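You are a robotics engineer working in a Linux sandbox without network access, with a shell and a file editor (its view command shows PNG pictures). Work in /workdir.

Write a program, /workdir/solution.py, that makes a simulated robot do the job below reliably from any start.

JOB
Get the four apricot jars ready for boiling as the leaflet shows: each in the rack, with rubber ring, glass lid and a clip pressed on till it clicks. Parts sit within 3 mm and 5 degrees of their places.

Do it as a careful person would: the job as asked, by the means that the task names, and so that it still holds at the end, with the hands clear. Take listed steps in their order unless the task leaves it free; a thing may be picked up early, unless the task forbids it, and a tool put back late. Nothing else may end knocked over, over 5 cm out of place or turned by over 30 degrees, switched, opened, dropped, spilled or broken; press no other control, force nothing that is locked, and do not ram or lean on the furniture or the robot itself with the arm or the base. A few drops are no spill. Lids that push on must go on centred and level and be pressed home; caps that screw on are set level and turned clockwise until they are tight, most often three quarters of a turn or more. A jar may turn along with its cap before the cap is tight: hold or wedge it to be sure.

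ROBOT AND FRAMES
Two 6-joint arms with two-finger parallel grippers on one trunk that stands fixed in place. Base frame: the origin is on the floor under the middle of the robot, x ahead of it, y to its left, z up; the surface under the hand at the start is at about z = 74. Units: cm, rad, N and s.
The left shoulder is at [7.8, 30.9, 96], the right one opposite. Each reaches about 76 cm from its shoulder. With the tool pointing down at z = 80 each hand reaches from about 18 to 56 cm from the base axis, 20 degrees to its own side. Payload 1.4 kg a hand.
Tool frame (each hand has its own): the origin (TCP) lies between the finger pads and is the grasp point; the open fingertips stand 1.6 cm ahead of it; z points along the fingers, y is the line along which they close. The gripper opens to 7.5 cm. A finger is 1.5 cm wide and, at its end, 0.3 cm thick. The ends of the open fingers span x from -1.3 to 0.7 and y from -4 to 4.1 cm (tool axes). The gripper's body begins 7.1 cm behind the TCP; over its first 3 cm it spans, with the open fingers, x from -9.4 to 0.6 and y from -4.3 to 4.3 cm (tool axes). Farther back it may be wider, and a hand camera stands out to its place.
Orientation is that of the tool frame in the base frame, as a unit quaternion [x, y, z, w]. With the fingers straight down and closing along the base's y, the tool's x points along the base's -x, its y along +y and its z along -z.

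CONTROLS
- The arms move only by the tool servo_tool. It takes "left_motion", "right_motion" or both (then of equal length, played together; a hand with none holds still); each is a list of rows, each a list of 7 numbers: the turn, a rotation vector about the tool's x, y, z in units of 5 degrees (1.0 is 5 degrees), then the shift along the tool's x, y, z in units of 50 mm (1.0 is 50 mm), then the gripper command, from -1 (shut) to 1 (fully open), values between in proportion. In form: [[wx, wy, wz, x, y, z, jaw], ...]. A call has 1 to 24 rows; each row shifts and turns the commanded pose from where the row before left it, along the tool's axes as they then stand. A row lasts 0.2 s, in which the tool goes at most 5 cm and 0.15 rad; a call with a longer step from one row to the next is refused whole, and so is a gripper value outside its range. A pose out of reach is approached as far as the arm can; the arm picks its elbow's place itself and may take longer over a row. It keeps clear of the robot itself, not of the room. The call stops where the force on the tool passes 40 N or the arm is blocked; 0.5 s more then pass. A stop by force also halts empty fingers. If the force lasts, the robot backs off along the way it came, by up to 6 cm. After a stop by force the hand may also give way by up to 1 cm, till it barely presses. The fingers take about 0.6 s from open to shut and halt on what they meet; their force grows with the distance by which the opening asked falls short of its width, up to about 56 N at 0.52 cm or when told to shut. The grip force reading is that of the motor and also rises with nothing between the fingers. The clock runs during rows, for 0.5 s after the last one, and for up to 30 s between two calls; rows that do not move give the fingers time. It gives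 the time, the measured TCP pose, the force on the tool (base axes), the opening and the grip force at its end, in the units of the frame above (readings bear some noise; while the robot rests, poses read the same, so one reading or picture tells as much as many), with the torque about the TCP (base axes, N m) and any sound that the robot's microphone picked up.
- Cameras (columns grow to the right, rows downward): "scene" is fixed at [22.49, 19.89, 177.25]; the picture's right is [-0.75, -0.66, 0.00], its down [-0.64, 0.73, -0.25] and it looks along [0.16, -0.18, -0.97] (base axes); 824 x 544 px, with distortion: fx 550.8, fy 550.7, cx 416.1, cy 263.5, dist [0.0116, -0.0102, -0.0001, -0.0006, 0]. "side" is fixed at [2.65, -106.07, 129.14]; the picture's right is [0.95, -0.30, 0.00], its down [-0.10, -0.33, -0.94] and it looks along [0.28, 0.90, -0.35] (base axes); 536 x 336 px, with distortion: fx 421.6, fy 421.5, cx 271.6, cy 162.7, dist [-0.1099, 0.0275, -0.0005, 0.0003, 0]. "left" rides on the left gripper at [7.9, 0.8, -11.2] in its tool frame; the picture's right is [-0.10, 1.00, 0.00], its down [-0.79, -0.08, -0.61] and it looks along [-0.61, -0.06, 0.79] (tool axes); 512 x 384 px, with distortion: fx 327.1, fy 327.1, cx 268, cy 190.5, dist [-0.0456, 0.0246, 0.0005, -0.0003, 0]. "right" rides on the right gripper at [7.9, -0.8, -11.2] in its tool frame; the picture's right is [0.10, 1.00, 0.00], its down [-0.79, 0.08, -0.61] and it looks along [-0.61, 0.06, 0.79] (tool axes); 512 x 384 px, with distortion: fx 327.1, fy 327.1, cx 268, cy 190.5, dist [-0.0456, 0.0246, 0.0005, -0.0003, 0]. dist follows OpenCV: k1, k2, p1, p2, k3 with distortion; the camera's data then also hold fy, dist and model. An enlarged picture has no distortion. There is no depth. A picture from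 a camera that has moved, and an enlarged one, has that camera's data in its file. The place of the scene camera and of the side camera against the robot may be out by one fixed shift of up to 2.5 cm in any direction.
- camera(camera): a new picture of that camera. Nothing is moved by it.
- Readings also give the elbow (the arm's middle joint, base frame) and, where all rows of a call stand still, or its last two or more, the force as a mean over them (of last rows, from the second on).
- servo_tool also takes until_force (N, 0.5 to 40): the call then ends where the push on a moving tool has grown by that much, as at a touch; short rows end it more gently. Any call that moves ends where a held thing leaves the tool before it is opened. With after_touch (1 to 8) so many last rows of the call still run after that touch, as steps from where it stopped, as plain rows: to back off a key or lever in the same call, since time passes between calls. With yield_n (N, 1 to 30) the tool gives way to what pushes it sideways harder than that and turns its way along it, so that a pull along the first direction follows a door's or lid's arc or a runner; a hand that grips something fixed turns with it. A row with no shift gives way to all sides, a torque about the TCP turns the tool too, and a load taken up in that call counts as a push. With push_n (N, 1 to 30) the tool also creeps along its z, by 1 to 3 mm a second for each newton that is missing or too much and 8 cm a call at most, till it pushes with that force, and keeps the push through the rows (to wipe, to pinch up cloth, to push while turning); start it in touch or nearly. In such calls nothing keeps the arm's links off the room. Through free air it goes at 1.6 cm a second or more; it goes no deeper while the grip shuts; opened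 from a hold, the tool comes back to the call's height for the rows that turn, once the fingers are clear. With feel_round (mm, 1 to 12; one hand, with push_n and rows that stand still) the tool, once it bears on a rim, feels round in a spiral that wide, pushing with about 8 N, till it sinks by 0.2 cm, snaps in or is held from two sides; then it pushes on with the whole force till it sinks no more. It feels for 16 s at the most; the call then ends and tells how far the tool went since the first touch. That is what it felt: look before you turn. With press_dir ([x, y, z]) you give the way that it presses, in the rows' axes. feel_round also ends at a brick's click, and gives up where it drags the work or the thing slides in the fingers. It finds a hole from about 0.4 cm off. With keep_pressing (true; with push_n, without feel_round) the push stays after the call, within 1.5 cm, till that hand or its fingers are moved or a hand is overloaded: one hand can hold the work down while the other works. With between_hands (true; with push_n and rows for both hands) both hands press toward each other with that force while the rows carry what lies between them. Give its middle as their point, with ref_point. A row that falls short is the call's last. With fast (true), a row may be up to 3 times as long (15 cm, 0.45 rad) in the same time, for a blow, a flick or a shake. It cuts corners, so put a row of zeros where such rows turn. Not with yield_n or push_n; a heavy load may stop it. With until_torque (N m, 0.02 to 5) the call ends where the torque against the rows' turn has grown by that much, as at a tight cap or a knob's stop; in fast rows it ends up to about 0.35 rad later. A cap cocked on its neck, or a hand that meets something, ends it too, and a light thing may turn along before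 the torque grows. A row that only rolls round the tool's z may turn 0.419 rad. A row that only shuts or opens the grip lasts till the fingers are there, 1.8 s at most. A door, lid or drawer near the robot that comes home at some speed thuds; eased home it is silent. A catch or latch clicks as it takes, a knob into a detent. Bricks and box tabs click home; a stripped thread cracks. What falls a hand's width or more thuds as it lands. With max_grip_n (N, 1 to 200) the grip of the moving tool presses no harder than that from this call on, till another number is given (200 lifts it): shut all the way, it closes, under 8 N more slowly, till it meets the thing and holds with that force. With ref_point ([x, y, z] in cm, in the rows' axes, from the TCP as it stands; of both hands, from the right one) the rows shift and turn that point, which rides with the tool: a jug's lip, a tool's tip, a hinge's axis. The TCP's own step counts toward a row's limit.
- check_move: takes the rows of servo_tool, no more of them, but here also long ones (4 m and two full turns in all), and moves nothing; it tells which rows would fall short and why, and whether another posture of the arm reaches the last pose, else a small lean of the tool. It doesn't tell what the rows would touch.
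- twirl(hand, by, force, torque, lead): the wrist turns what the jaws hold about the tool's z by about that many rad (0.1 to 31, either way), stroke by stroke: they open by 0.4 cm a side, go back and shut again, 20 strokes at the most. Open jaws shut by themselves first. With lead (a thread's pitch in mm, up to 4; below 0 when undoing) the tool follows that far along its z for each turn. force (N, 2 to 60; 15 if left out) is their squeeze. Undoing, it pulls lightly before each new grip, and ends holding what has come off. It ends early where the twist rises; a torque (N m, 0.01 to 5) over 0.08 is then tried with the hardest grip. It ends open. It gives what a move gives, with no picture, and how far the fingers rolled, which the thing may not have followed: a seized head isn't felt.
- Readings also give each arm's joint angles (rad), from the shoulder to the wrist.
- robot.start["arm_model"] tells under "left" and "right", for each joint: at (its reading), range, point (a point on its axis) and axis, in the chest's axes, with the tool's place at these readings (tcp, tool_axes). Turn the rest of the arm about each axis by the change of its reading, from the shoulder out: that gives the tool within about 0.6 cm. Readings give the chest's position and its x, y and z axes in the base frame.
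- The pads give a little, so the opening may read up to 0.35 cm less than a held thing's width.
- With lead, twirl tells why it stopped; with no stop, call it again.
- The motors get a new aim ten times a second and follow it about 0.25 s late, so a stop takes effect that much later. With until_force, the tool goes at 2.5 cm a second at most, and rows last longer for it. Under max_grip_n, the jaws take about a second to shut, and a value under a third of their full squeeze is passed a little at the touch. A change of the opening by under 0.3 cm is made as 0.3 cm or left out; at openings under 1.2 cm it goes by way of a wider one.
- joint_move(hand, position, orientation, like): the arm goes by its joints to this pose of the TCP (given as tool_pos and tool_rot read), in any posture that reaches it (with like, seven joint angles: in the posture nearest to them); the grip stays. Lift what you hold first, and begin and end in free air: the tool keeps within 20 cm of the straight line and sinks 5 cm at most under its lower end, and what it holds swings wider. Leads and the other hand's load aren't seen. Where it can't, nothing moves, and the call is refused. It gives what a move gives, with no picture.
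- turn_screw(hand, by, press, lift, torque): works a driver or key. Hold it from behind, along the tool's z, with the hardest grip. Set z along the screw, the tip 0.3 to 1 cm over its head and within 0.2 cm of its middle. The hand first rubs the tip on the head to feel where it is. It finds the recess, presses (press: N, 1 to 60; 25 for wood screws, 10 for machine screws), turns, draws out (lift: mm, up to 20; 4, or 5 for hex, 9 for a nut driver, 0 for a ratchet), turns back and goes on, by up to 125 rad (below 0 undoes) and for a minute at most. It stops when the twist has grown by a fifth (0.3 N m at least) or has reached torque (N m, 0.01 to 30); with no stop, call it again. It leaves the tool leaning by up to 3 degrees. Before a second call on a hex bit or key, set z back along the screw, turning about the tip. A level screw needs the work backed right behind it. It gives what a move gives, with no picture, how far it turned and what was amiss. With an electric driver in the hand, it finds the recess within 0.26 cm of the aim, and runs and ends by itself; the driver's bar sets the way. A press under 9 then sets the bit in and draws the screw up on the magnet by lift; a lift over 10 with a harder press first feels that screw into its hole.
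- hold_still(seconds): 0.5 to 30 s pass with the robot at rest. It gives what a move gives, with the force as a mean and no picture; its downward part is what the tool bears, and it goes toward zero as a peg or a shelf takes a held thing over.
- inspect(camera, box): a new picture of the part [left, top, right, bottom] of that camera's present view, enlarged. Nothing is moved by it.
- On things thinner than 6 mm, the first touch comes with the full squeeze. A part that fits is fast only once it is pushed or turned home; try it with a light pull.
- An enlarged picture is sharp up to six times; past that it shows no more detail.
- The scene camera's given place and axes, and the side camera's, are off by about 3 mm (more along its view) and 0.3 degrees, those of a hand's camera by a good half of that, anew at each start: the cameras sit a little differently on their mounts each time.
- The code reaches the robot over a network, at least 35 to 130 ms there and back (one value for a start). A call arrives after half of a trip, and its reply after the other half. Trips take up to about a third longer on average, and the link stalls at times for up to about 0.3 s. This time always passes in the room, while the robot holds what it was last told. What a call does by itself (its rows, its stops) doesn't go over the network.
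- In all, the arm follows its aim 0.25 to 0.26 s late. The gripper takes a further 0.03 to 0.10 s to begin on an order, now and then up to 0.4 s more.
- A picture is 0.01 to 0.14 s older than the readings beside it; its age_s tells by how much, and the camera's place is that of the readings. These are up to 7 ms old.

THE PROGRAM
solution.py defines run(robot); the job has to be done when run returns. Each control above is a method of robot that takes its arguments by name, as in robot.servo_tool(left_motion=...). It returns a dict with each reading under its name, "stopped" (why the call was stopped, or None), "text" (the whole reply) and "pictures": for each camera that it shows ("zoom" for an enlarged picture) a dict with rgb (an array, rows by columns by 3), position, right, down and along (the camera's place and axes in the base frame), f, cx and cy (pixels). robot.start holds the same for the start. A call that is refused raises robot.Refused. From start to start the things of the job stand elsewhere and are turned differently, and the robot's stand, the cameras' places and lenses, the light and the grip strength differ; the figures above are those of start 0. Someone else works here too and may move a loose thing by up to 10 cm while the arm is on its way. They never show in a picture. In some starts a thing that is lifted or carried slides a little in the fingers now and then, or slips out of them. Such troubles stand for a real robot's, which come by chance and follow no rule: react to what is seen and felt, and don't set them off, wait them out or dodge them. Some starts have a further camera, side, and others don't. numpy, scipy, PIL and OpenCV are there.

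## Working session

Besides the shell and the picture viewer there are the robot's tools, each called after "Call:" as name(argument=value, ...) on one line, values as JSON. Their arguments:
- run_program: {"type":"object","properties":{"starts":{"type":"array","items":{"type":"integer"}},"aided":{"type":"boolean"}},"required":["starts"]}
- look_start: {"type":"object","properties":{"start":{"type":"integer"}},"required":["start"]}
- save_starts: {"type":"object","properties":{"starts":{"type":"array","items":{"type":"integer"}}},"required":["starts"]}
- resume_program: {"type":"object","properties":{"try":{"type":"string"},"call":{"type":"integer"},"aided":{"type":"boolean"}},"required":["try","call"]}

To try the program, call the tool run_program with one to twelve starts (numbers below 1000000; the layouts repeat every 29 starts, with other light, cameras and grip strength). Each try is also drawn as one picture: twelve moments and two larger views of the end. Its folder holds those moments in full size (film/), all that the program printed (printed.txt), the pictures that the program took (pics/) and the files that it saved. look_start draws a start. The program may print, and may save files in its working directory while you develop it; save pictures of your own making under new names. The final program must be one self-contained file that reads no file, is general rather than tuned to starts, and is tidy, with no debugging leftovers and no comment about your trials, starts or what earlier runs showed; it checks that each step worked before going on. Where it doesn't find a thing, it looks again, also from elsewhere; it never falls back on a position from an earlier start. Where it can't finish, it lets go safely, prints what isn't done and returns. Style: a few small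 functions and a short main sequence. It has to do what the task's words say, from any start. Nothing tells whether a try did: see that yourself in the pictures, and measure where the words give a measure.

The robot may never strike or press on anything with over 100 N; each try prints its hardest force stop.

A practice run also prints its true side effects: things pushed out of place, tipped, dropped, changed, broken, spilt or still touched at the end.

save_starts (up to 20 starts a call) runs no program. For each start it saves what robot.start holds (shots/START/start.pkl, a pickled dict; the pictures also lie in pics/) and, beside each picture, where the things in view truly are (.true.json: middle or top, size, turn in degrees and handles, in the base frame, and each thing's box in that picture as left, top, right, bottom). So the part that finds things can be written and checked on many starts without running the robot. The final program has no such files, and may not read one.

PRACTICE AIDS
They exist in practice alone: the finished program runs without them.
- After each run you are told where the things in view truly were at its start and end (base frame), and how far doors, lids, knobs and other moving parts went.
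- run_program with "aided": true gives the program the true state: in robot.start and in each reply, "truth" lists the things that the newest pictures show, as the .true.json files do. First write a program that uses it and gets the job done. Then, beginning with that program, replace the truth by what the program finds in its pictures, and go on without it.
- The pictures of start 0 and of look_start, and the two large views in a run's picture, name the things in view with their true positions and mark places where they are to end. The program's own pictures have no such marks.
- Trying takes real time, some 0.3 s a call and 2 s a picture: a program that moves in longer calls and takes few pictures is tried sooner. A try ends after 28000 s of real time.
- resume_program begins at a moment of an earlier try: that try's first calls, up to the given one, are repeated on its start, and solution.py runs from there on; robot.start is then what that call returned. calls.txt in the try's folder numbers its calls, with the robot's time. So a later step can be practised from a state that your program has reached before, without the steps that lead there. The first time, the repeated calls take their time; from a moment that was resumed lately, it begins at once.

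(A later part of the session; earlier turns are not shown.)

```bash
cd /workdir && cat src/p6*.py src/p9*.py src/p4*.py
```

```text
# ---------------------------------------------------------------- the survey of the table

KINDS = ("jar", "ring", "lid", "clip")
SURE = 0.22
LIKELY = {"jar": 0.33, "ring": 0.3, "lid": 0.27, "clip": 0.23}
MAP_MIDDLE, MAP_HALF, MAP_DENSITY = np.array([49.0, 7.0]), np.array([33.0, 57.0]), 6
FOOTPRINT = {"jar": (0, 2.4), "ring": (2.3, 2.9), "lid": (0, 2.8), "clip": (0, 3.0)}
MID_HEIGHT = {"jar": MAT + 4.2, "ring": MAT + 1.15, "lid": MAT + 0.5, "clip": MAT + 0.5}


def table_map(view, z):
    return view.plan(shift((*MAP_MIDDLE, z)), MAP_HALF, MAP_DENSITY)


def to_cells(points):
    return np.int32((np.reshape(points, (-1, 3))[:, :2] - MAP_MIDDLE + MAP_HALF) * MAP_DENSITY)


def from_cell(cell, z):
    return np.r_[np.array(cell) / MAP_DENSITY + MAP_MIDDLE - MAP_HALF, z]


def disc(radius):
    return cv2.getStructuringElement(cv2.MORPH_ELLIPSE, (2 * int(radius * MAP_DENSITY) + 1,) * 2)


def blank(image, points, radii):
    for cell, radius in zip(to_cells(points).tolist(), np.broadcast_to(radii, len(points))):
        cv2.circle(image, cell, int(radius * MAP_DENSITY), 0, -1)
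    return image


def white_of(view, rack):
    """The colour cast of a camera, read off the steel rack."""
    plate = view.plan(rack, 8, 4).reshape(-1, 3).astype(float)
    logs = np.log(plate[(plate.max(1) > 40) & (plate.max(1) < 245)] + 8)
    return np.median(logs - logs.mean(1, keepdims=True), 0) if len(logs) else np.zeros(3)


def blue_patches(rgb, white):
    """Convex outlines of the large blue patches in a map."""
    blue = np.uint8((tint(rgb, "mat", white) > 0.5) & (np.ptp(rgb, axis=2) > 6))
    for step, radius in ((cv2.MORPH_OPEN, 0.4), (cv2.MORPH_CLOSE, 3.0)):
        blue = cv2.morphologyEx(blue, step, disc(radius))
    patches = cv2.findContours(blue, cv2.RETR_EXTERNAL, cv2.CHAIN_APPROX_SIMPLE)[0]
    return [hull for hull in map(cv2.convexHull, patches) if cv2.contourArea(hull) > 150 * MAP_DENSITY ** 2]


def find_mats(view):
    """Frames and half sizes of the blue mats."""
    return [(pose(rot(Z * angle * DEG), from_cell(middle, MAT)), np.array(size) / MAP_DENSITY / 2)
            for middle, size, angle in map(cv2.minAreaRect, blue_patches(table_map(view, MAT), view.white))]


def find_leaflet(view, rack):
    """Points on the leaflet, which leans back from the nearest long straight edge beyond the rack."""
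    half, density, lines = np.array([11.0, 42.0]), 4, []
    for yaw in np.arange(-16, 17) * DEG:
        frame = pose(rot(Z * yaw), (rack[0, 3] + 22, rack[1, 3], TABLE))
        grey = np.log(np.float32(view.plan(frame, half, density)).mean(2) + 8)
        step = cv2.dilate(np.abs(cv2.blur(cv2.Sobel(grey, cv2.CV_32F, 1, 0), (1, 5))), np.ones((1, 2)))
        cover = cv2.blur(ramp(step, 0.1, 0.25), (1, 40 * density), borderType=cv2.BORDER_CONSTANT)
        _, score, _, place = cv2.minMaxLoc(cover - np.float32(0.015 * np.arange(cover.shape[1]) / density))
        lines.append((score, frame @ shift(np.r_[np.array(place) / density - half, 0])))
    foot = max(lines, key=lambda line: line[0])[1]
    return apply(foot, [(0.45 * z, y, z) for z in np.arange(0, 30, 1.8) for y in np.arange(-22, 23, 1.8)])


def fence(mats):
    """Points that keep the hands from whatever stands beyond the two ends of the table."""
    ends = [y for frame, half in mats for y in apply(frame, CUBE * np.r_[half, 0])[:, 1]]
    ends = (min(ends) - 20, max(ends) + 20) if len(mats) == 2 else ()
    return np.reshape(list(itertools.product(range(43, 80, 3), ends, range(78, 110, 3))), (-1, 3))


def table_top(rgb, white):
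    """Which cells of a map show the pale table, a mat, or something on them."""
    logs = np.log(cv2.GaussianBlur(np.float32(rgb), (0, 0), 1) + 8)
    change = logs - np.median(logs[logs.mean(2) >= np.median(logs[rgb.any(2)].mean(1))], 0)
    pale = np.uint8((change.mean(2) > -0.55) & (np.ptp(change, axis=2) < 0.22))
    patches = cv2.connectedComponents(cv2.morphologyEx(pale, cv2.MORPH_OPEN, disc(0.8)))[1]
    sizes = np.bincount(patches[patches > 0], minlength=1)
    top = np.uint8(sizes[patches] > 0.2 * sizes.max())
    for mat in blue_patches(rgb, white):
        cv2.fillConvexPoly(top, mat, 1)
    return cv2.erode(cv2.morphologyEx(np.pad(top, 40), cv2.MORPH_CLOSE, disc(5.0)), disc(0.6))[40:-40, 40:-40]


def hints(view, kind):
    """How much each cell of the map speaks for that kind of thing: its colour, or for a clip its corners."""
    rgb = table_map(view, MID_HEIGHT[kind])
    if kind != "clip":
        return np.float32(tint(rgb, kind, view.white) * table_top(rgb, view.white))
    grey = cv2.GaussianBlur(np.log(np.float32(rgb).mean(2) + 20), (0, 0), 0.7)
    return np.clip(np.sqrt(np.abs(cv2.cornerMinEigenVal(grey, 7))), 0, 0.06) * table_top(rgb, view.white)


def likeliest(view, kind, hint, known, doubted):
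    """The place that looks most like that kind of thing, apart from where known points show and doubted places."""
    eye, z = view.T[:3, 3], MID_HEIGHT[kind]
    known = known[known[:, 2] < eye[2] - 5]
    growth = (z - eye[2]) / (known[:, 2] - eye[2])
    blank(hint, eye + (known - eye) * growth[:, None], 1.3 * np.maximum(growth - 0.1, 1))
    reach = np.hypot(*np.mgrid[-20:21, -20:21]) / MAP_DENSITY
    evidence = cv2.filter2D(hint, -1, np.float32((reach >= FOOTPRINT[kind][0]) & (reach <= FOOTPRINT[kind][1])))
    return from_cell(cv2.minMaxLoc(blank(evidence, doubted, 2.5))[3], z)


class SceneCamera:
    """The fixed camera. The room's frame is its own, set to the height at which the rack stands."""

    def __init__(self, robot):
        self.robot, self.lift, self.white, self.wide = robot, 0.0, np.zeros(3), None

    def look(self, points=None):
        """A picture, enlarged on the given points."""
        if points is None:
            view = self.wide = View(self.robot.camera(camera="scene")["pictures"]["scene"])
        else:
            view = View(self.robot.inspect(camera="scene", box=self.wide.box(points))["pictures"]["zoom"])
        view.T, view.white = shift(Z * self.lift) @ view.given, self.white
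        return view


class Room:
    """What is known of the table and the things on it."""

    def __init__(self, robot):
        self.scene, self.left, self.right = SceneCamera(robot), Arm(robot, "left"), Arm(robot, "right")
        self.left.other, self.right.other = self.right, self.left
        self.rack, self.things, self.mats, self.pegs, self.fixtures = None, [], [], [], np.zeros((0, 3))
        self.failures, self.touched, self.unease = collections.deque(maxlen=6), set(), 0.0

    def floor(self, points):
        """Height of whatever lies flat under the points."""
        heights = np.full(np.shape(points)[:-1], TABLE)
        for frame, half in self.mats:
            heights[(np.abs((points - frame[:3, 3]) @ frame[:3, :2]) < half).all(-1)] = MAT
        heights[norm((points - self.rack[:3, 3])[..., :2], axis=-1) < 11.3] = PLATE
        return heights

    def obstacles(self, *but):
        trunk = TRUNK + (self.left.error + self.right.error)[9:12] / 2
        return np.concatenate([trunk, self.fixtures, apply(self.rack, RACK_SHAPE)]
                              + [thing.points for thing in self.things if thing not in but])

    def stack(self, holder):
        return [thing for thing in self.things if thing.holder == holder]

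    def due(self, holder):
        """The kind of thing that comes next in a holder; None when it is complete."""
        return (*KINDS, None)[len(self.stack(holder))]

    def beneath(self, point):
        """The seated things right under a point."""
        return [thing for thing in self.things if thing.holder is not None and norm((thing.middle - point)[:2]) < 4.5]

    def loose(self, kind):
        return [thing for thing in self.things if thing.kind == kind and thing.holder is None]

    def missing(self, kind):
        return len(HOLDERS) - sum(thing.kind == kind for thing in self.things)

    def seat(self, kind, holder):
        """Where that kind of thing belongs in a holder: on the axis of the jar, if that is there."""
        T, stack = self.rack @ shift(HOLDERS[holder] + Z * SEAT[kind]), self.stack(holder)
        return pose(T[:3, :3], np.r_[stack[0].T[:2, 3], T[2, 3]]) if stack else T

    def settle(self, thing, holder):
        """Note that a thing sits in its seat."""
        thing.T, thing.holder = self.seat(thing.kind, holder), holder
        self.touched.discard(holder)

    def doubt(self, holder):
        """Note that the top part in a holder may have come loose."""
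        for thing in self.stack(holder)[-1:]:
            thing.holder = None
            self.touched.add(holder)

    def believes(self, thing):
        """Whether a thing shows well enough. Where one has lately been sought in vain, it has to show better."""
        doubts = sum(clash(thing, other) for other in self.failures if other.kind == thing.kind)
        crowded = any(clash(thing, other) for other in self.things)
        return thing.score > LIKELY[thing.kind] + 0.08 * doubts and not crowded

    def find_rack(self):
        wide = self.scene.look()
        for middle in (rough_rack(wide), None if self.rack is None else self.rack[:3, 3]):
            rack = None if middle is None else fit_rack(self.scene.look(middle + CUBE * [13, 13, 1]), middle)
            if rack is not None:
                break
        else:
            raise Trouble("the rack is not in sight")
        if self.rack is None:
            self.scene.lift, self.scene.white = PLATE - rack[2, 3], white_of(wide, rack)
            self.rack = shift(Z * self.scene.lift) @ rack
            self.scene.look()
            return
        rack = pose(rack[:3, :3], wide.at_height(wide.project(rack[:3, 3]), PLATE)[0])
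        rack = rack if rack[:3, 0] @ self.rack[:3, 0] > 0 else rack @ turn(Z * np.pi)
        for thing in self.things:
            thing.T = rack @ inv(self.rack) @ thing.T
        self.rack = rack

    def identify(self, camera, kinds, spot):
        """Note the thing of one of these kinds that rests about there; tells whether the camera shows a new one."""
        view = camera.look(spot + Z * 2.5 + CUBE * [6.5, 6.5, 2.5])
        thing = likeliest_of(search(view, kind, [resting(kind, R, spot + Z * (kind == "ring")) for R in rests(kind)],
                                    2.5, ON_THE_TOP) for kind in kinds)
        if not self.believes(thing):
            return False
        self.things.append(right_way_round(view, thing) if thing.kind == "jar" and lying(thing) else thing)
        return True

    def find(self, camera, wide, kinds, tries):
        """Look closely at the likeliest places in a whole picture, till all things of these kinds are known."""
        hint, doubted = hints(wide, kinds[-1]), []
        hands = [apply(arm.T, HAND_SHAPE) for arm in (self.left, self.right)]
        busy = [apply(self.rack, 1.1 * DISC)] + self.pegs if "clip" in kinds else []
        while any(map(self.missing, kinds)) and len(doubted) < tries:
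            place = likeliest(wide, kinds[-1], hint, np.concatenate([self.obstacles()] + hands + busy), doubted)
            if not self.identify(camera, list(filter(self.missing, kinds)), np.r_[place[:2], self.floor(place)]):
                doubted.append(place)

    def scan(self, camera, wide, tries):
        """Search a whole picture for the missing things. The rings that are found first show where their pegs stand."""
        for kinds in (["ring"], ["ring", "jar"], ["lid"], KINDS):
            if any(map(self.missing, kinds)):
                self.find(camera, wide, kinds, tries * (1 + ("clip" in kinds)))
            for ring in self.loose("ring"):
                if len(self.pegs) < len(HOLDERS) and all(norm(peg.mean(0) - ring.middle) > 4 for peg in self.pegs):
                    self.pegs.append(ring.points)

    def survey(self):
        """Find the rack, the mats, the leaflet and the loose things anew. The arms have to be parked."""
        former = [thing for thing in self.things if thing.holder is None and not self.beneath(thing.middle)]
        self.things = [thing for thing in self.things if thing.holder is not None]
        self.find_rack()
        if not self.mats:
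            self.mats = find_mats(self.scene.wide)
            self.fixtures = np.r_[find_leaflet(self.scene.wide, self.rack), fence(self.mats)]
        for holder in self.touched:
            kind = self.due(holder)
            self.identify(self.scene, [kind], Thing(kind, self.seat(kind, holder)).foot - Z * (kind == "ring"))
        for thing in former:
            if self.missing(thing.kind):
                self.identify(self.scene, [thing.kind], np.r_[thing.middle[:2], self.floor(thing.middle)])
        self.scan(self.scene, self.scene.wide, 3)


# ---------------------------------------------------------------- the job

PATIENCE = 24


def open_steps(room):
    """What is left to do, in the leaflet's order; the far holders come first."""
    far = np.zeros(len(HOLDERS)) if room.rack is None else norm(apply(room.rack, HOLDERS) - room.left.base, axis=1)
    return [(kind, holder) for level, kind in enumerate(KINDS) for holder in np.argsort(-far).tolist()
            if len(room.stack(holder)) <= level]


def get_ready(room):
    """With the hands empty and parked, find the things; get to know the arms if that is not done yet."""
    clear_hands(room)
    room.left.go(OUT_OF_SIGHT)
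    room.survey()
    park(room, room.left)
    for arm in (room.left, room.right):
        if len(arm.sightings) < 4:
            calibrate(room, arm)
    look_around(room)


def run(robot):
    room, ready, tries = Room(robot), False, collections.Counter()
    setbacks = (Trouble, robot.Refused, ValueError)
    while open_steps(room) and tries[open_steps(room)[0]] < PATIENCE:
        step = open_steps(room)[0]
        room.unease = 0.04 * min(tries[step], 10)
        tries[step] += 1
        try:
            if ready:
                advance(room, *step)
            else:
                get_ready(room)
            ready = True
        except setbacks as trouble:
            print(trouble)
            ready = False
    with contextlib.suppress(*setbacks):
        clear_hands(room)
    left = ["%s in holder %d" % (kind, holder + 1) for kind, holder in open_steps(room)]
    print("Not done: " + ", ".join(left) if left else "All four jars are ready for boiling.")


# ---------------------------------------------------------------- the things and the room they leave

def circle(radius, z, count=48):
    angles = np.arange(count) * 2 * np.pi / count
    return np.c_[radius * np.cos(angles), radius * np.sin(angles), np.full(count, z)]


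def polyline(corners, step):
    """Middles and spans of short pieces of a line through the corners."""
    points, spans = [], []
    for a, b in zip(corners, corners[1:]):
        count = max(1, round(norm(b - a) / step))
        points += [a + (b - a) * (k + 0.5) / count for k in range(count)]
        spans += [(b - a) / count] * count
    return np.array(points), np.array(spans)


def filled(box, step):
    """Points that fill a box, given by its low and high corner."""
    lines = [np.linspace(low, high, int((high - low) / step) + 2) for low, high in box.T]
    return np.array(list(itertools.product(*lines)))


# A jar's origin is at its foot, a ring's and a lid's in the middle, a clip's where it bears on the lid.
# A clip's x runs from leg to leg and its y across the strip.
RIM, JAR_TOP, RING_HOLE, STRIP, LEG = 2.9, 8.4, 2.35, 0.8, 3.15
CLIP = np.array([(0.61, 0, 0), (1.42, 0, 0.75), (2.44, 0, 0.75), (LEG, 0, 0.16), (LEG, 0, -1.8), (3.01, 0, -2.11),
                 (3.29, 0, -2.47)])
CLIP = np.r_[CLIP[::-1] * [-1, 1, 1], CLIP]
FINGER = np.array([(0.65, 0.9, -1.59), (0.65, 0.75, -1.19), (0.65, 0.25, 1.52), (0.65, -0.03, 1.4), (-0.48, 0, 1.54),
                   (-2.11, 0.03, -0.28)])
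FINGERS = [(FINGER + Y * OPEN / 2) * [1, side, 1] for side in (1, -1)]
SHAPE = {
    "fingers": np.concatenate(FINGERS),
    "jar": np.concatenate([circle(RIM, z, 20) for z in np.linspace(0, 7.5, 7)]
                          + [circle(radius, JAR_TOP, 16) for radius in (1.2, 2.3)]),
    "ring": np.r_[circle(RIM, 0.15, 24), circle(RIM, -0.15, 24), circle(1.3, 0, 8)],
    "lid": np.r_[circle(RIM, 0.6, 24), circle(RIM, -0.6, 24), circle(1.5, 0.6, 12)],
    "clip": np.concatenate([polyline(CLIP + Y * y, 0.6)[0] for y in (-STRIP, STRIP)]),
}
SEAT = {"jar": 0.0, "ring": 7.65, "lid": 8.4, "clip": 9.1}
RACK_SHAPE = np.concatenate([circle(3.4, 3.0, 20) + holder for holder in HOLDERS] + [
    polyline(np.array([(x, -3, 4.0), (x, 3, 4.0)]), 0.7)[0] for x in (-11.8, 11.8)])
TRUNK_FRONT = 16.8
TRUNK = np.array([(TRUNK_FRONT - back, y, z) for y in np.arange(-43, 44, 2.0)
                  for back, z in [(0, 78), (0, 81), (0, 84), (0, 86.8), (2.8, 86.8), (5.8, 86.8), (8.8, 86.8)]])
TRUNK = np.concatenate([TRUNK] + [circle(6.0, z, 16) + (7.8, y, 0)
                                  for y in (-30.9, 30.9) for z in np.arange(89, 105, 2.5)])
# Boxes (low and high corner) round the hand, mirrored in y; those of the fingers count from their inner faces.
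FINGER_BOXES = np.array([[(-1.2, 0, 0), (0.7, 0.5, 1.57)], [(-2.6, 0, -1.5), (0.8, 0.8, 0)],
                         [(-4.3, 0, -3.5), (0.8, 1.6, -1.5)], [(-7, 0, -7), (0.8, 2.3, -3.5)]])
BODY_BOXES = np.array([[(-9.4, 0, -10), (0.8, 4.8, -7)], [(-8, 0, -14), (-0.8, 3.6, -10)],
                       [(-13, 0, -26), (3, 8, -14)], [(0, 0, -13), (9.6, 2.3, -9.8)]])
HAND_SHAPE = np.concatenate([filled(box, 2.5) * [1, side, 1]
                             for box in np.r_[FINGER_BOXES, BODY_BOXES] for side in (1, -1)])
CUBE = np.array(list(itertools.product((-1, 1), repeat=3)))


class Thing:
    def __init__(self, kind, T, score=0.0, colour=1.0):
        self.kind, self.T, self.score, self.colour = kind, T, score, colour
        self.holder, self.nudges = None, 0

    @property
    def points(self):
        return apply(self.T, SHAPE[self.kind])

    @property
    def middle(self):
        return self.points.mean(0)

    @property
    def foot(self):
        return np.r_[self.middle[:2], self.points[:, 2].min()]

    @property
    def tilt(self):
        return np.arccos(np.clip(self.T[2, 2], -1, 1))


def lying(thing):
    return 45 * DEG < thing.tilt < 135 * DEG


def overturned(thing):
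    """Whether it takes both hands to turn a thing the right way up: a clip on its side or a lid upside down."""
    return lying(thing) if thing.kind == "clip" else thing.kind == "lid" and thing.tilt > 90 * DEG


def clash(thing, other):
    """Whether two things would have to share their room, so that one of them is an illusion."""
    apart = thing.middle - other.middle
    if other.holder is not None and thing.kind != other.kind and apart[2] > -1 and thing.colour > 0.06:
        return False
    return norm(apart[:2]) < 1.5 + sum(part.kind != "clip" for part in (thing, other))


def clearance(T, opening, obstacles):
    """Least distance from the fingers and from the rest of the hand at T to the obstacle points."""
    near = (obstacles - T[:3, 3]) @ T[:3, :3]
    near = near[norm(near - [-2, 0, -10], axis=1) < 24]
    near[:, 1] = np.abs(near[:, 1])
    boxes = np.r_[FINGER_BOXES + Y * opening / 2, BODY_BOXES]
    outside = np.maximum(boxes[:, :1] - near, near - boxes[:, 1:])
    gaps = (norm(np.maximum(outside, 0), axis=2) + np.minimum(outside.max(2), 0)).min(1, initial=9)
    up = T[2, :3]
    lowest = T[2, 3] + np.minimum(BODY_BOXES[:, 0] * up, BODY_BOXES[:, 1] * up)[:, [0, 2]].sum(1)
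    lowest -= BODY_BOXES[:, 1, 1] * abs(up[1])
    return gaps[:4].min(), min(gaps[4:].min(), lowest.min() - MAT + 0.4)
```

```bash
cd /workdir && cat src/p7*.py; cat src/p1*.py | head -80
```

```text
# ---------------------------------------------------------------- choosing grips and ways

# A grip: the tool's pose in the thing's frame, the point between the pads that counts, the opening
# for the approach, the squeeze, and the openings at which the thing is held properly.
Grip = collections.namedtuple("Grip", "T pad opening force widths")
Move = collections.namedtuple("Move", "rating arm thing grip goals goal")
HOVER = 6.0
YAWS = np.arange(0, 360, 15) * DEG
LEANS = np.arange(0.05, 0.86, 0.1)
PARK = {"left": aim(1.5, 0.3, (10, 60, 100)), "right": aim(-0.6, 0.25, (26, -43, 99))}
OUT_OF_SIGHT = aim(2.1, 0.3, (-10, 61, 100))
# Where the hands may meet: x, y, z, and the thing's tilt (degrees) about the line along which the left hand shuts.
MEETINGS = {"clip": ((33, 39), (-9, -1, 7), (93, 99), (0, -15, -30, -45, -60)),
            "lid": ((33, 39), (7, 11, 15), (93, 99), (82, 90, 98))}
BACK_OUT = shift(-Z * 7)
FLAT_PAD = np.array([0.1, 0, 1.2])
FINGER_LOWS = np.r_[FINGER, [(-7, 0, -6)]]


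def grip_at(frame, pad, opening, force, widths):
    return Grip(frame @ shift(-np.array(pad, float)), np.array(pad, float), opening, force, widths)


def clip_by_legs(frame):
    return grip_at(shift(-Z * 0.9) @ frame, (0, 0, 0.75), OPEN, 45, (6.0, 6.9))


def lid_by_rim(frame):
    return grip_at(frame, (0.2, 0, 1.2), OPEN, 20, (5.3, 6.0))


def pinches(strip):
    """Grips from above on a piece of a lying clip's strip, which runs along the x of that upright frame."""
    return [grip_at(strip @ aim(yaw, 0, Z * 0.3) @ turn(X * roll) @ turn(-Y * lean),
                    (0.05, 0, 1.0), 2.3, 25, (0.05, 1.5))
            for yaw in (0, np.pi) for lean in np.r_[-0.55:0.8:0.1] for roll in (0, 0.2, -0.2, 0.4, -0.4)]


def threaded(room, thing):
    """Whether a thing is a ring that may lie round a peg or a jar's neck, not one that has fallen."""
    in_rack = norm((thing.middle - room.rack[:3, 3])[:2]) < 13.5 and thing.middle[2] < PLATE + 6
    return thing.kind == "ring" and thing.tilt < 28 * DEG and not in_rack


def grips(room, thing, handover=False):
    """Groups of grips; those of one group leave the same choice of poses for setting the thing down."""
    kind = thing.kind
    if kind == "jar":
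        sideways = np.outer([1, -1], [0.6, 0.75, 0.9, 1.05, 1.57, 1.9, 2.2]).ravel()
        leans, height = (sideways, 4.4) if lying(thing) else (np.arange(0.05, 1.4, 0.1), 6.6)
        return [[grip_at(aim(yaw, lean, Z * height), (0, 0, 0), OPEN, 40, (5.1, 6.0)) for yaw in YAWS]
                for lean in leans]
    if kind == "lid":
        return [[lid_by_rim(turn(X * np.pi * overturned(thing)) @ aim(yaw, lean)) for yaw in YAWS]
                for lean in (LEANS[:5] if handover else np.r_[-0.45:0.7:0.1, 0.7:1.1:0.03])]
    if kind == "ring":
        mat = min(room.mats, key=lambda mat: norm(mat[0][:3, 3] - thing.middle))[0] if room.mats else np.eye(4)
        yaws = heading(mat[:3, 0] @ thing.T[:3, :3]) + np.add.outer(np.arange(4) * 90, [0, -12, 12]).ravel() * DEG
        yaws = yaws if threaded(room, thing) else YAWS
        return [[grip_at(aim(yaw, lean) @ shift(Y * side * 2.67), FLAT_PAD, 1.1, 15, (0.2, 0.8)) for yaw in yaws]
                for lean in LEANS[1:] for side in (1, -1)]
    upward = turn(-X * np.round(np.arctan2(*thing.T[2, 1:3]) / (np.pi / 2)) * np.pi / 2)
    if handover:
        return [[grip for grip in pinches(upward) if grip.T[2, 1] > 0 and grip.T[0, 2] * grip.T[0, 0] < -0.1]]
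    spans = [clip_by_legs(upward @ aim(yaw, lean)) for yaw in (np.pi / 2, -np.pi / 2) for lean in np.r_[-0.45:1.0:0.1]]
    strips = [upward] + [shift((x, 0, -0.9)) @ upward @ turn(Z * np.pi / 2) for x in (-LEG, LEG)]
    return [[grip] for grip in spans + [grip for strip in strips if lying(thing) for grip in pinches(strip)]]


def astride(grip):
    """For a ring: the tool's pose with the open fingers on either side of it, nearer the one opposite the grip."""
    return grip.T @ shift(Y * inv(grip.T)[1, 3] * (1 - 0.5 / 2.67))


def ease(room, arm, T, opening, obstacles):
    """How comfortably the hand stands at T; minus infinity if it cannot."""
    u = arm.solve(T, 0.05)
    if u is None:
        return -np.inf
    tips = apply(T, np.concatenate([(FINGER_LOWS + Y * opening / 2) * [1, side, 1] for side in (1, -1)]))
    fingers, body = clearance(T, opening, obstacles)
    height = (tips[:, 2] - room.floor(tips)).min()
    under_trunk = tips[:, 0].min() < TRUNK_FRONT + arm.error[9] + 0.5
    if fingers < 0.25 - room.unease or body < 0.8 - room.unease or height < -0.55 or under_trunk:
        return -np.inf
    margin = np.minimum(u - LOWEST, HIGHEST - u).min()
    return (1.5 * min(fingers, 1.2) + 0.5 * min(body, 3) + 2 * min(height, 0.1) + 4 * min(margin, 0.35)
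            - 0.3 * abs(u[4]) - 0.2 * abs(u[5]) + room.unease * RANDOM.standard_normal())


def best(options, rate):
    """The highest rating and the option that has it."""
    return max(((rate(option), option) for option in options), key=lambda rated: rated[0], default=(-np.inf, None))


def best_goal(room, arm, thing, held, opening, goals):
    """The best of the goals for a thing whose pose in the tool's frame is held."""
    obstacles = room.obstacles(thing, *room.beneath(goals[0][:3, 3]))
    return best(goals, lambda goal: ease(room, arm, goal @ inv(held), opening, obstacles))


def plan_move(room, arm, thing, goals):
    """The best way for one arm to take a thing to one of the goals (None: to the other hand)."""
    obstacles, moves = room.obstacles(thing, *room.beneath(thing.middle)), []

    def rate(grip):
        rating = ease(room, arm, thing.T @ grip.T, grip.opening, obstacles)
        if thing.kind != "clip":
            rating -= 1.5 * abs(np.arcsin(grip.T[2, 0]) * (1 if overturned(thing) else -1) - 0.35)
        elif lying(thing):
            rating -= 4 * abs(grip.T[2, 2]) + abs(grip.T[1, 0] + 0.25) + abs(apply(grip.T, grip.pad)[0])
        if threaded(room, thing):
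            rating = min(rating, ease(room, arm, thing.T @ astride(grip), OPEN, obstacles))
        return rating

    for group in grips(room, thing, handover=goals is None):
        rating, grip = best(group, rate)
        if rating > -np.inf:
            end, goal = (0, None) if goals is None else best_goal(room, arm, thing, inv(grip.T), grip.opening, goals)
            moves.append(Move(rating + end, arm, thing, grip, goals, goal))
    rating, move = best(moves, lambda move: move.rating)
    return move if rating > -np.inf else None


def best_move(room, moves):
    return best(filter(None, moves), lambda move: move.rating + (move.arm is room.left))[1]


def turned(T, kind):
    """The poses that are as good as T for that kind of thing."""
    return [T @ turn(Z * yaw) for yaw in ((0, np.pi) if kind == "clip" else YAWS)]


def plan_direct(room, thing, holder):
    """The move that ends in the holder, for an overturned thing by way of both hands."""
    if overturned(thing):
        return plan_move(room, room.right, thing, None)
    seats = turned(room.seat(thing.kind, holder), thing.kind)
    return best_move(room, [plan_move(room, arm, thing, seats) for arm in (room.left, room.right)])


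def free_spots(room, thing, near):
    """Flat, empty places between the mats' outer edges, the nearest first."""
    corners = [apply(frame, CUBE * np.r_[half, 0]) for frame, half in room.mats] + [apply(room.rack, circle(11, 0))]
    hull = cv2.convexHull(np.float32(np.concatenate(corners)[:, :2]))
    taken = cKDTree(np.concatenate([room.obstacles(thing)] + room.pegs)[:, :2])
    radius, spots = 5.0 if thing.kind == "jar" else 4.0, []
    for spot in sorted(np.mgrid[20:66:1.5, -40:56:1.5, 0:1].reshape(3, -1).T, key=lambda spot: norm(spot[:2] - near)):
        if (cv2.pointPolygonTest(hull, spot[:2].tolist(), True) > 2 and taken.query(spot[:2])[0] > radius + 1.5
                and all(norm(spot - other) > 5 for other in spots)):
            heights = room.floor(spot + circle(radius, 0, 16))
            if np.ptp(heights) == 0 and heights[0] != PLATE:
                spots.append(spot)
                yield spot + Z * heights[0]


def stagings(room, thing, spot):
    """Sets of resting poses at a spot from which the thing is easier to take, the most useful first."""
    kind, ahead = thing.kind, heading(spot - (room.left if thing.kind == "jar" else room.right).base)
    if kind != "clip":
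        sets = [[rot(Z * yaw) for yaw in YAWS]]
        if kind == "lid":
            sets.append([rot(Z * yaw) @ thing.T[:3, :3] for yaw in YAWS])
        if kind == "jar" and lying(thing):
            sets.append([rot(Z * (ahead + way)) @ rot(X * np.pi / 2) @ rot(Z * yaw)
                         for way in (0, np.pi) for yaw in YAWS])
    elif lying(thing):
        sets = [[rot(Z * (ahead + yaw * DEG)) @ rot(X * np.pi / 2) @ rot(Z * flip)
                 for yaw in yaws for flip in (0, np.pi)]
                for yaws in ((180, 160, 200), (135, 225), (110, 250), (80, 280))]
    else:
        rolls = np.array([80, 68, 58]) if thing.tilt < 1 else np.array([100, 112, 122])
        sets = [[rot(Z * yaw) @ rot(X * way * roll * DEG) for yaw in YAWS for way in (1, -1)] for roll in rolls]
    return [[resting(kind, R, spot) for R in turns] for turns in sets]


def settled(kind, T):
    """How a thing comes to rest when let go at T: a clip that leans far enough falls on its side."""
    if kind == "lid":
        return resting(kind, rot(X * np.pi * overturned(Thing(kind, T))), Thing(kind, T).foot)
    if kind != "clip" or not lying(Thing(kind, T)):
        return T
    back = unit(T[:3, 2] * [1, 1, 0])
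    return resting(kind, np.c_[np.cross(Z, back), Z, back], Thing(kind, T).foot)


def plan_detour(room, thing, holder):
    """A move to a free spot, if possible to one from which the thing can go straight to the holder."""
    arms = (room.left, room.right)[::1 if thing.kind in ("jar", "ring") else -1]
    near = {"jar": (42, 30), "ring": (42, 30), "lid": (37, 0), "clip": (38, -22)}[thing.kind]
    moves, start = [], thing.T
    for arm, spot in itertools.product(arms, list(itertools.islice(free_spots(room, thing, near), 5))):
        move = next(filter(None, (plan_move(room, arm, thing, goals) for goals in stagings(room, thing, spot))), None)
        if move:
            thing.T = settled(thing.kind, move.goal)
            onward, thing.T = plan_direct(room, thing, holder), start
            if onward:
                return move
            moves.append(move)
    return moves[0] if moves else None


def plan(room, kind, holder):
    """The next move towards getting a thing of that kind into the holder; None if none can be taken."""
    things = room.loose(kind)
    stray = [thing for thing in things if norm((thing.middle - room.rack[:3, 3])[:2]) < 11.5]
    for choice in (stray, things):
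        move = best_move(room, [plan_direct(room, thing, holder) for thing in choice])
        move = move or next(filter(None, (plan_detour(room, thing, holder) for thing in choice)), None)
        if move:
            return move
    return None


def plan_nudge(room, thing):
    """An arm, and its pose in the thing's frame, whose closing fingers push a leaning ring or lid uphill."""
    uphill, obstacles = unit(thing.T[2, :3] * [1, 1, 0]), room.obstacles(thing, *room.beneath(thing.middle))
    middle = 0.5 * uphill + Z * 0.3 * (thing.kind == "lid")
    options = [(arm, aim(yaw, lean, middle) @ shift(-FLAT_PAD))
               for arm in (room.left, room.right) for yaw in YAWS for lean in LEANS[1:6]]
    rating, option = best([(arm, T) for arm, T in options if abs(T[:3, 1] @ uphill) > 0.5], lambda option: (
        ease(room, option[0], thing.T @ option[1], OPEN, obstacles) + 4 * abs(option[1][:3, 1] @ uphill)))
    return option if rating > -np.inf else None


def plan_take(room, holder):
    """The left hand's grip for the right hand's load, and its goals: the seat, or else a place on the table."""
    load, hand = room.right.load, apply(shift(Z * 100) @ inv(room.right.load.T), HAND_SHAPE)
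    stands = ([T for yaw in (75, 90, 105) for T in turned(resting(load.kind, rot(Z * yaw * DEG), spot), load.kind)]
              for spot in free_spots(room, load, (38, -2)))
    if load.kind == "clip":
        options = [clip_by_legs(aim(np.pi / 2, lean)) for lean in LEANS]
    else:
        options = [lid_by_rim(aim(heading(way * load.T[1, :3]), lean)) for lean in LEANS[2:] for way in (1, -1)]
    for goals in itertools.chain([turned(room.seat(load.kind, holder), load.kind)], itertools.islice(stands, 5)):
        rating, grip = best(options, lambda grip: (
            best_goal(room, room.left, load, inv(grip.T), OPEN, goals)[0] + 1.5 * grip.T[2, 0]
            + 3 * min(*clearance(shift(Z * 100) @ grip.T, OPEN, hand), 1)))
        if rating > -np.inf:
            return grip, goals
    raise Trouble("the left hand has no place for a %s" % load.kind)


def plan_meeting(room, grip):
    """A pose in which the right hand holds its load out, so that the left hand can come down on it with that grip."""
    load, obstacles = room.right.load, room.obstacles()

    def rate(T):
        if room.right.solve(T, 0.1) is None or room.right.solve(T @ BACK_OUT, -0.03) is None:
            return -np.inf
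        take, higher, hover = [shift(Z * up) @ T @ load.T @ grip.T for up in (0, 3, HOVER)]
        eases = [ease(room, room.right, T, 1, obstacles),
                 *[ease(room, room.left, U, OPEN, obstacles) for U in (take, hover)],
                 2 + 0.4 * clearance(T @ BACK_OUT, 4, obstacles)[1]]
        return min(eases) + min(*clearance(higher, OPEN, apply(T, HAND_SHAPE)), 2) - 1.5 * take[2, 2]

    rating, T = best([pose(rot(Z * yaw) @ rot(grip.T[:3, 1] * tilt * DEG), place) @ inv(load.T)
                      for *place, tilt in itertools.product(*MEETINGS[load.kind]) for yaw in YAWS], rate)
    if rating == -np.inf:
        raise Trouble("the %s cannot be handed over" % load.kind)
    return T


def raised(arm, T, height):
    """A pose within reach at that height, above T or a little nearer to the shoulder."""
    inward = unit((arm.base - T[:3, 3]) * [1, 1, 0])
    for back, tip in ((0, 0), (3, 0), (0, 0.2), (6, 0), (0, 0.4), (10, 0), (15, 0), (6, 0.4)):
        via = pose(rot(np.cross(Z, inward) * tip) @ T[:3, :3], T[:3, 3] + Z * (height - T[2, 3]) + inward * back)
        if arm.solve(via, 0.03) is not None:
            return [via]
    return []


def leeway(arm, T, obstacles):
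    """Least distance from the hand at T and its load to the obstacles (a tree of points)."""
    load = obstacles.query(apply(T, arm.load.points), distance_upper_bound=4)[0].min() if arm.load else np.inf
    return min(*clearance(T, arm.width, obstacles.data), load)


def straight_ways(arm, goal):
    """Paths to a pose: the direct one, and others that go up first and come down last."""
    for height in (0, 86, 91, 96, 101, 106):
        vias = [via for T in (arm.T, goal) if T[2, 3] < height - 1 for via in raised(arm, T, height)]
        if vias or not height:
            yield arm.path(vias + [goal])


def roundabout_ways(arm, goal):
    """Paths to a pose by way of raised postures that are picked at random."""
    up, down = [raised(arm, T, 92) if T[2, 3] < 91 else [] for T in (arm.T, goal)]
    middle = (arm.u + arm.path([goal])[-1]) / 2
    for u in np.clip(middle + RANDOM.normal(0, 0.4, (80, 6)), LOWEST + 0.2, HIGHEST - 0.2):
        via = arm.model(u, arm.slack, arm.error)
        if 92 < via[2, 3] < 110 and via[2, 2] < 0.1:
            with contextlib.suppress(Trouble):
                yield arm.path(up + [via] + down + [goal])


def travel(room, arm, goal):
    """Go to a pose by a way that keeps the hand and its load clear of everything."""
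    if norm(arm.T - goal) < 0.01:
        return
    arm.resync()
    obstacles = cKDTree(np.r_[room.obstacles(), apply(arm.other.T, HAND_SHAPE)])

    def rate(path):
        gaps = np.array([leeway(arm, arm.model(u, arm.slack, arm.error), obstacles)
                         for a, b in zip([arm.u] + path, path) for u in ((a + b) / 2, b)])
        clear = gaps.min() >= min(0.6, gaps[0], gaps[-1]) - 0.3
        return -(np.maximum(3 - gaps, 0) ** 3).sum() - 0.1 * len(path) if clear else -np.inf

    rating, path = best(straight_ways(arm, goal), rate)
    if rating == -np.inf:
        rating, path = best(roundabout_ways(arm, goal), rate)
    if rating == -np.inf:
        raise Trouble("the %s hand has no clear way" % arm.side)
    if arm.follow(path) or norm(arm.miss(goal)) > 3:
        raise Trouble("the %s hand was held up on its way" % arm.side)
"""Get four jars ready for boiling: each into the rack, then its rubber ring, its glass lid and its clip.

The fixed camera finds the rack and the parts. Each arm learns its own errors from the rack's holes, looks
closely before it grips or lets go, and checks the result. When a step fails, the hands are cleared, the
table is surveyed again and the step is retried. Lengths are in cm, poses are 4 x 4 matrices.
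"""
import collections
import contextlib
import itertools

import cv2
import numpy as np
from numpy.linalg import inv, norm
from scipy.optimize import least_squares
from scipy.spatial import cKDTree
from scipy.spatial.transform import Rotation

X, Y, Z = np.eye(3)
DEG = np.pi / 180
TABLE = 74.0
MAT = TABLE + 0.8
PLATE = TABLE + 0.9


class Trouble(Exception):
    """A step did not work out; the caller looks again and retries."""


# ---------------------------------------------------------------- geometry

def pose(R=np.eye(3), p=(0, 0, 0)):
    T = np.eye(4)
    T[:3, :3], T[:3, 3] = R, p
    return T


def shift(p):
    return pose(p=p)


def rot(vector):
    return cv2.Rodrigues(np.array(vector, float))[0]


def turn(vector):
    return pose(rot(vector))


def rotvec(T):
    return Rotation.from_matrix(T[:3, :3]).as_rotvec()


def apply(T, points):
    return np.asarray(points) @ T[:3, :3].T + T[:3, 3]


def unit(v):
    return v / (norm(v, axis=-1, keepdims=True) + 1e-12)


def wrap(angle, period=2 * np.pi):
    return (angle + period / 2) % period - period / 2


def heading(v):
    return np.arctan2(v[1], v[0])


def between(A, B, t):
    R = A[:3, :3] @ rot(t * rotvec(A[:3, :3].T @ B[:3, :3]))
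    return pose(R, (1 - t) * A[:3, 3] + t * B[:3, 3])


def step_to_zero(errors, count):
    """The small change of so many numbers that best takes out the errors."""
    now = errors(np.zeros(count))
    slopes = np.array([now - errors(nudge) for nudge in np.eye(count) * 1e-4]).T / 1e-4
    return np.linalg.lstsq(slopes, now, rcond=None)[0]
```

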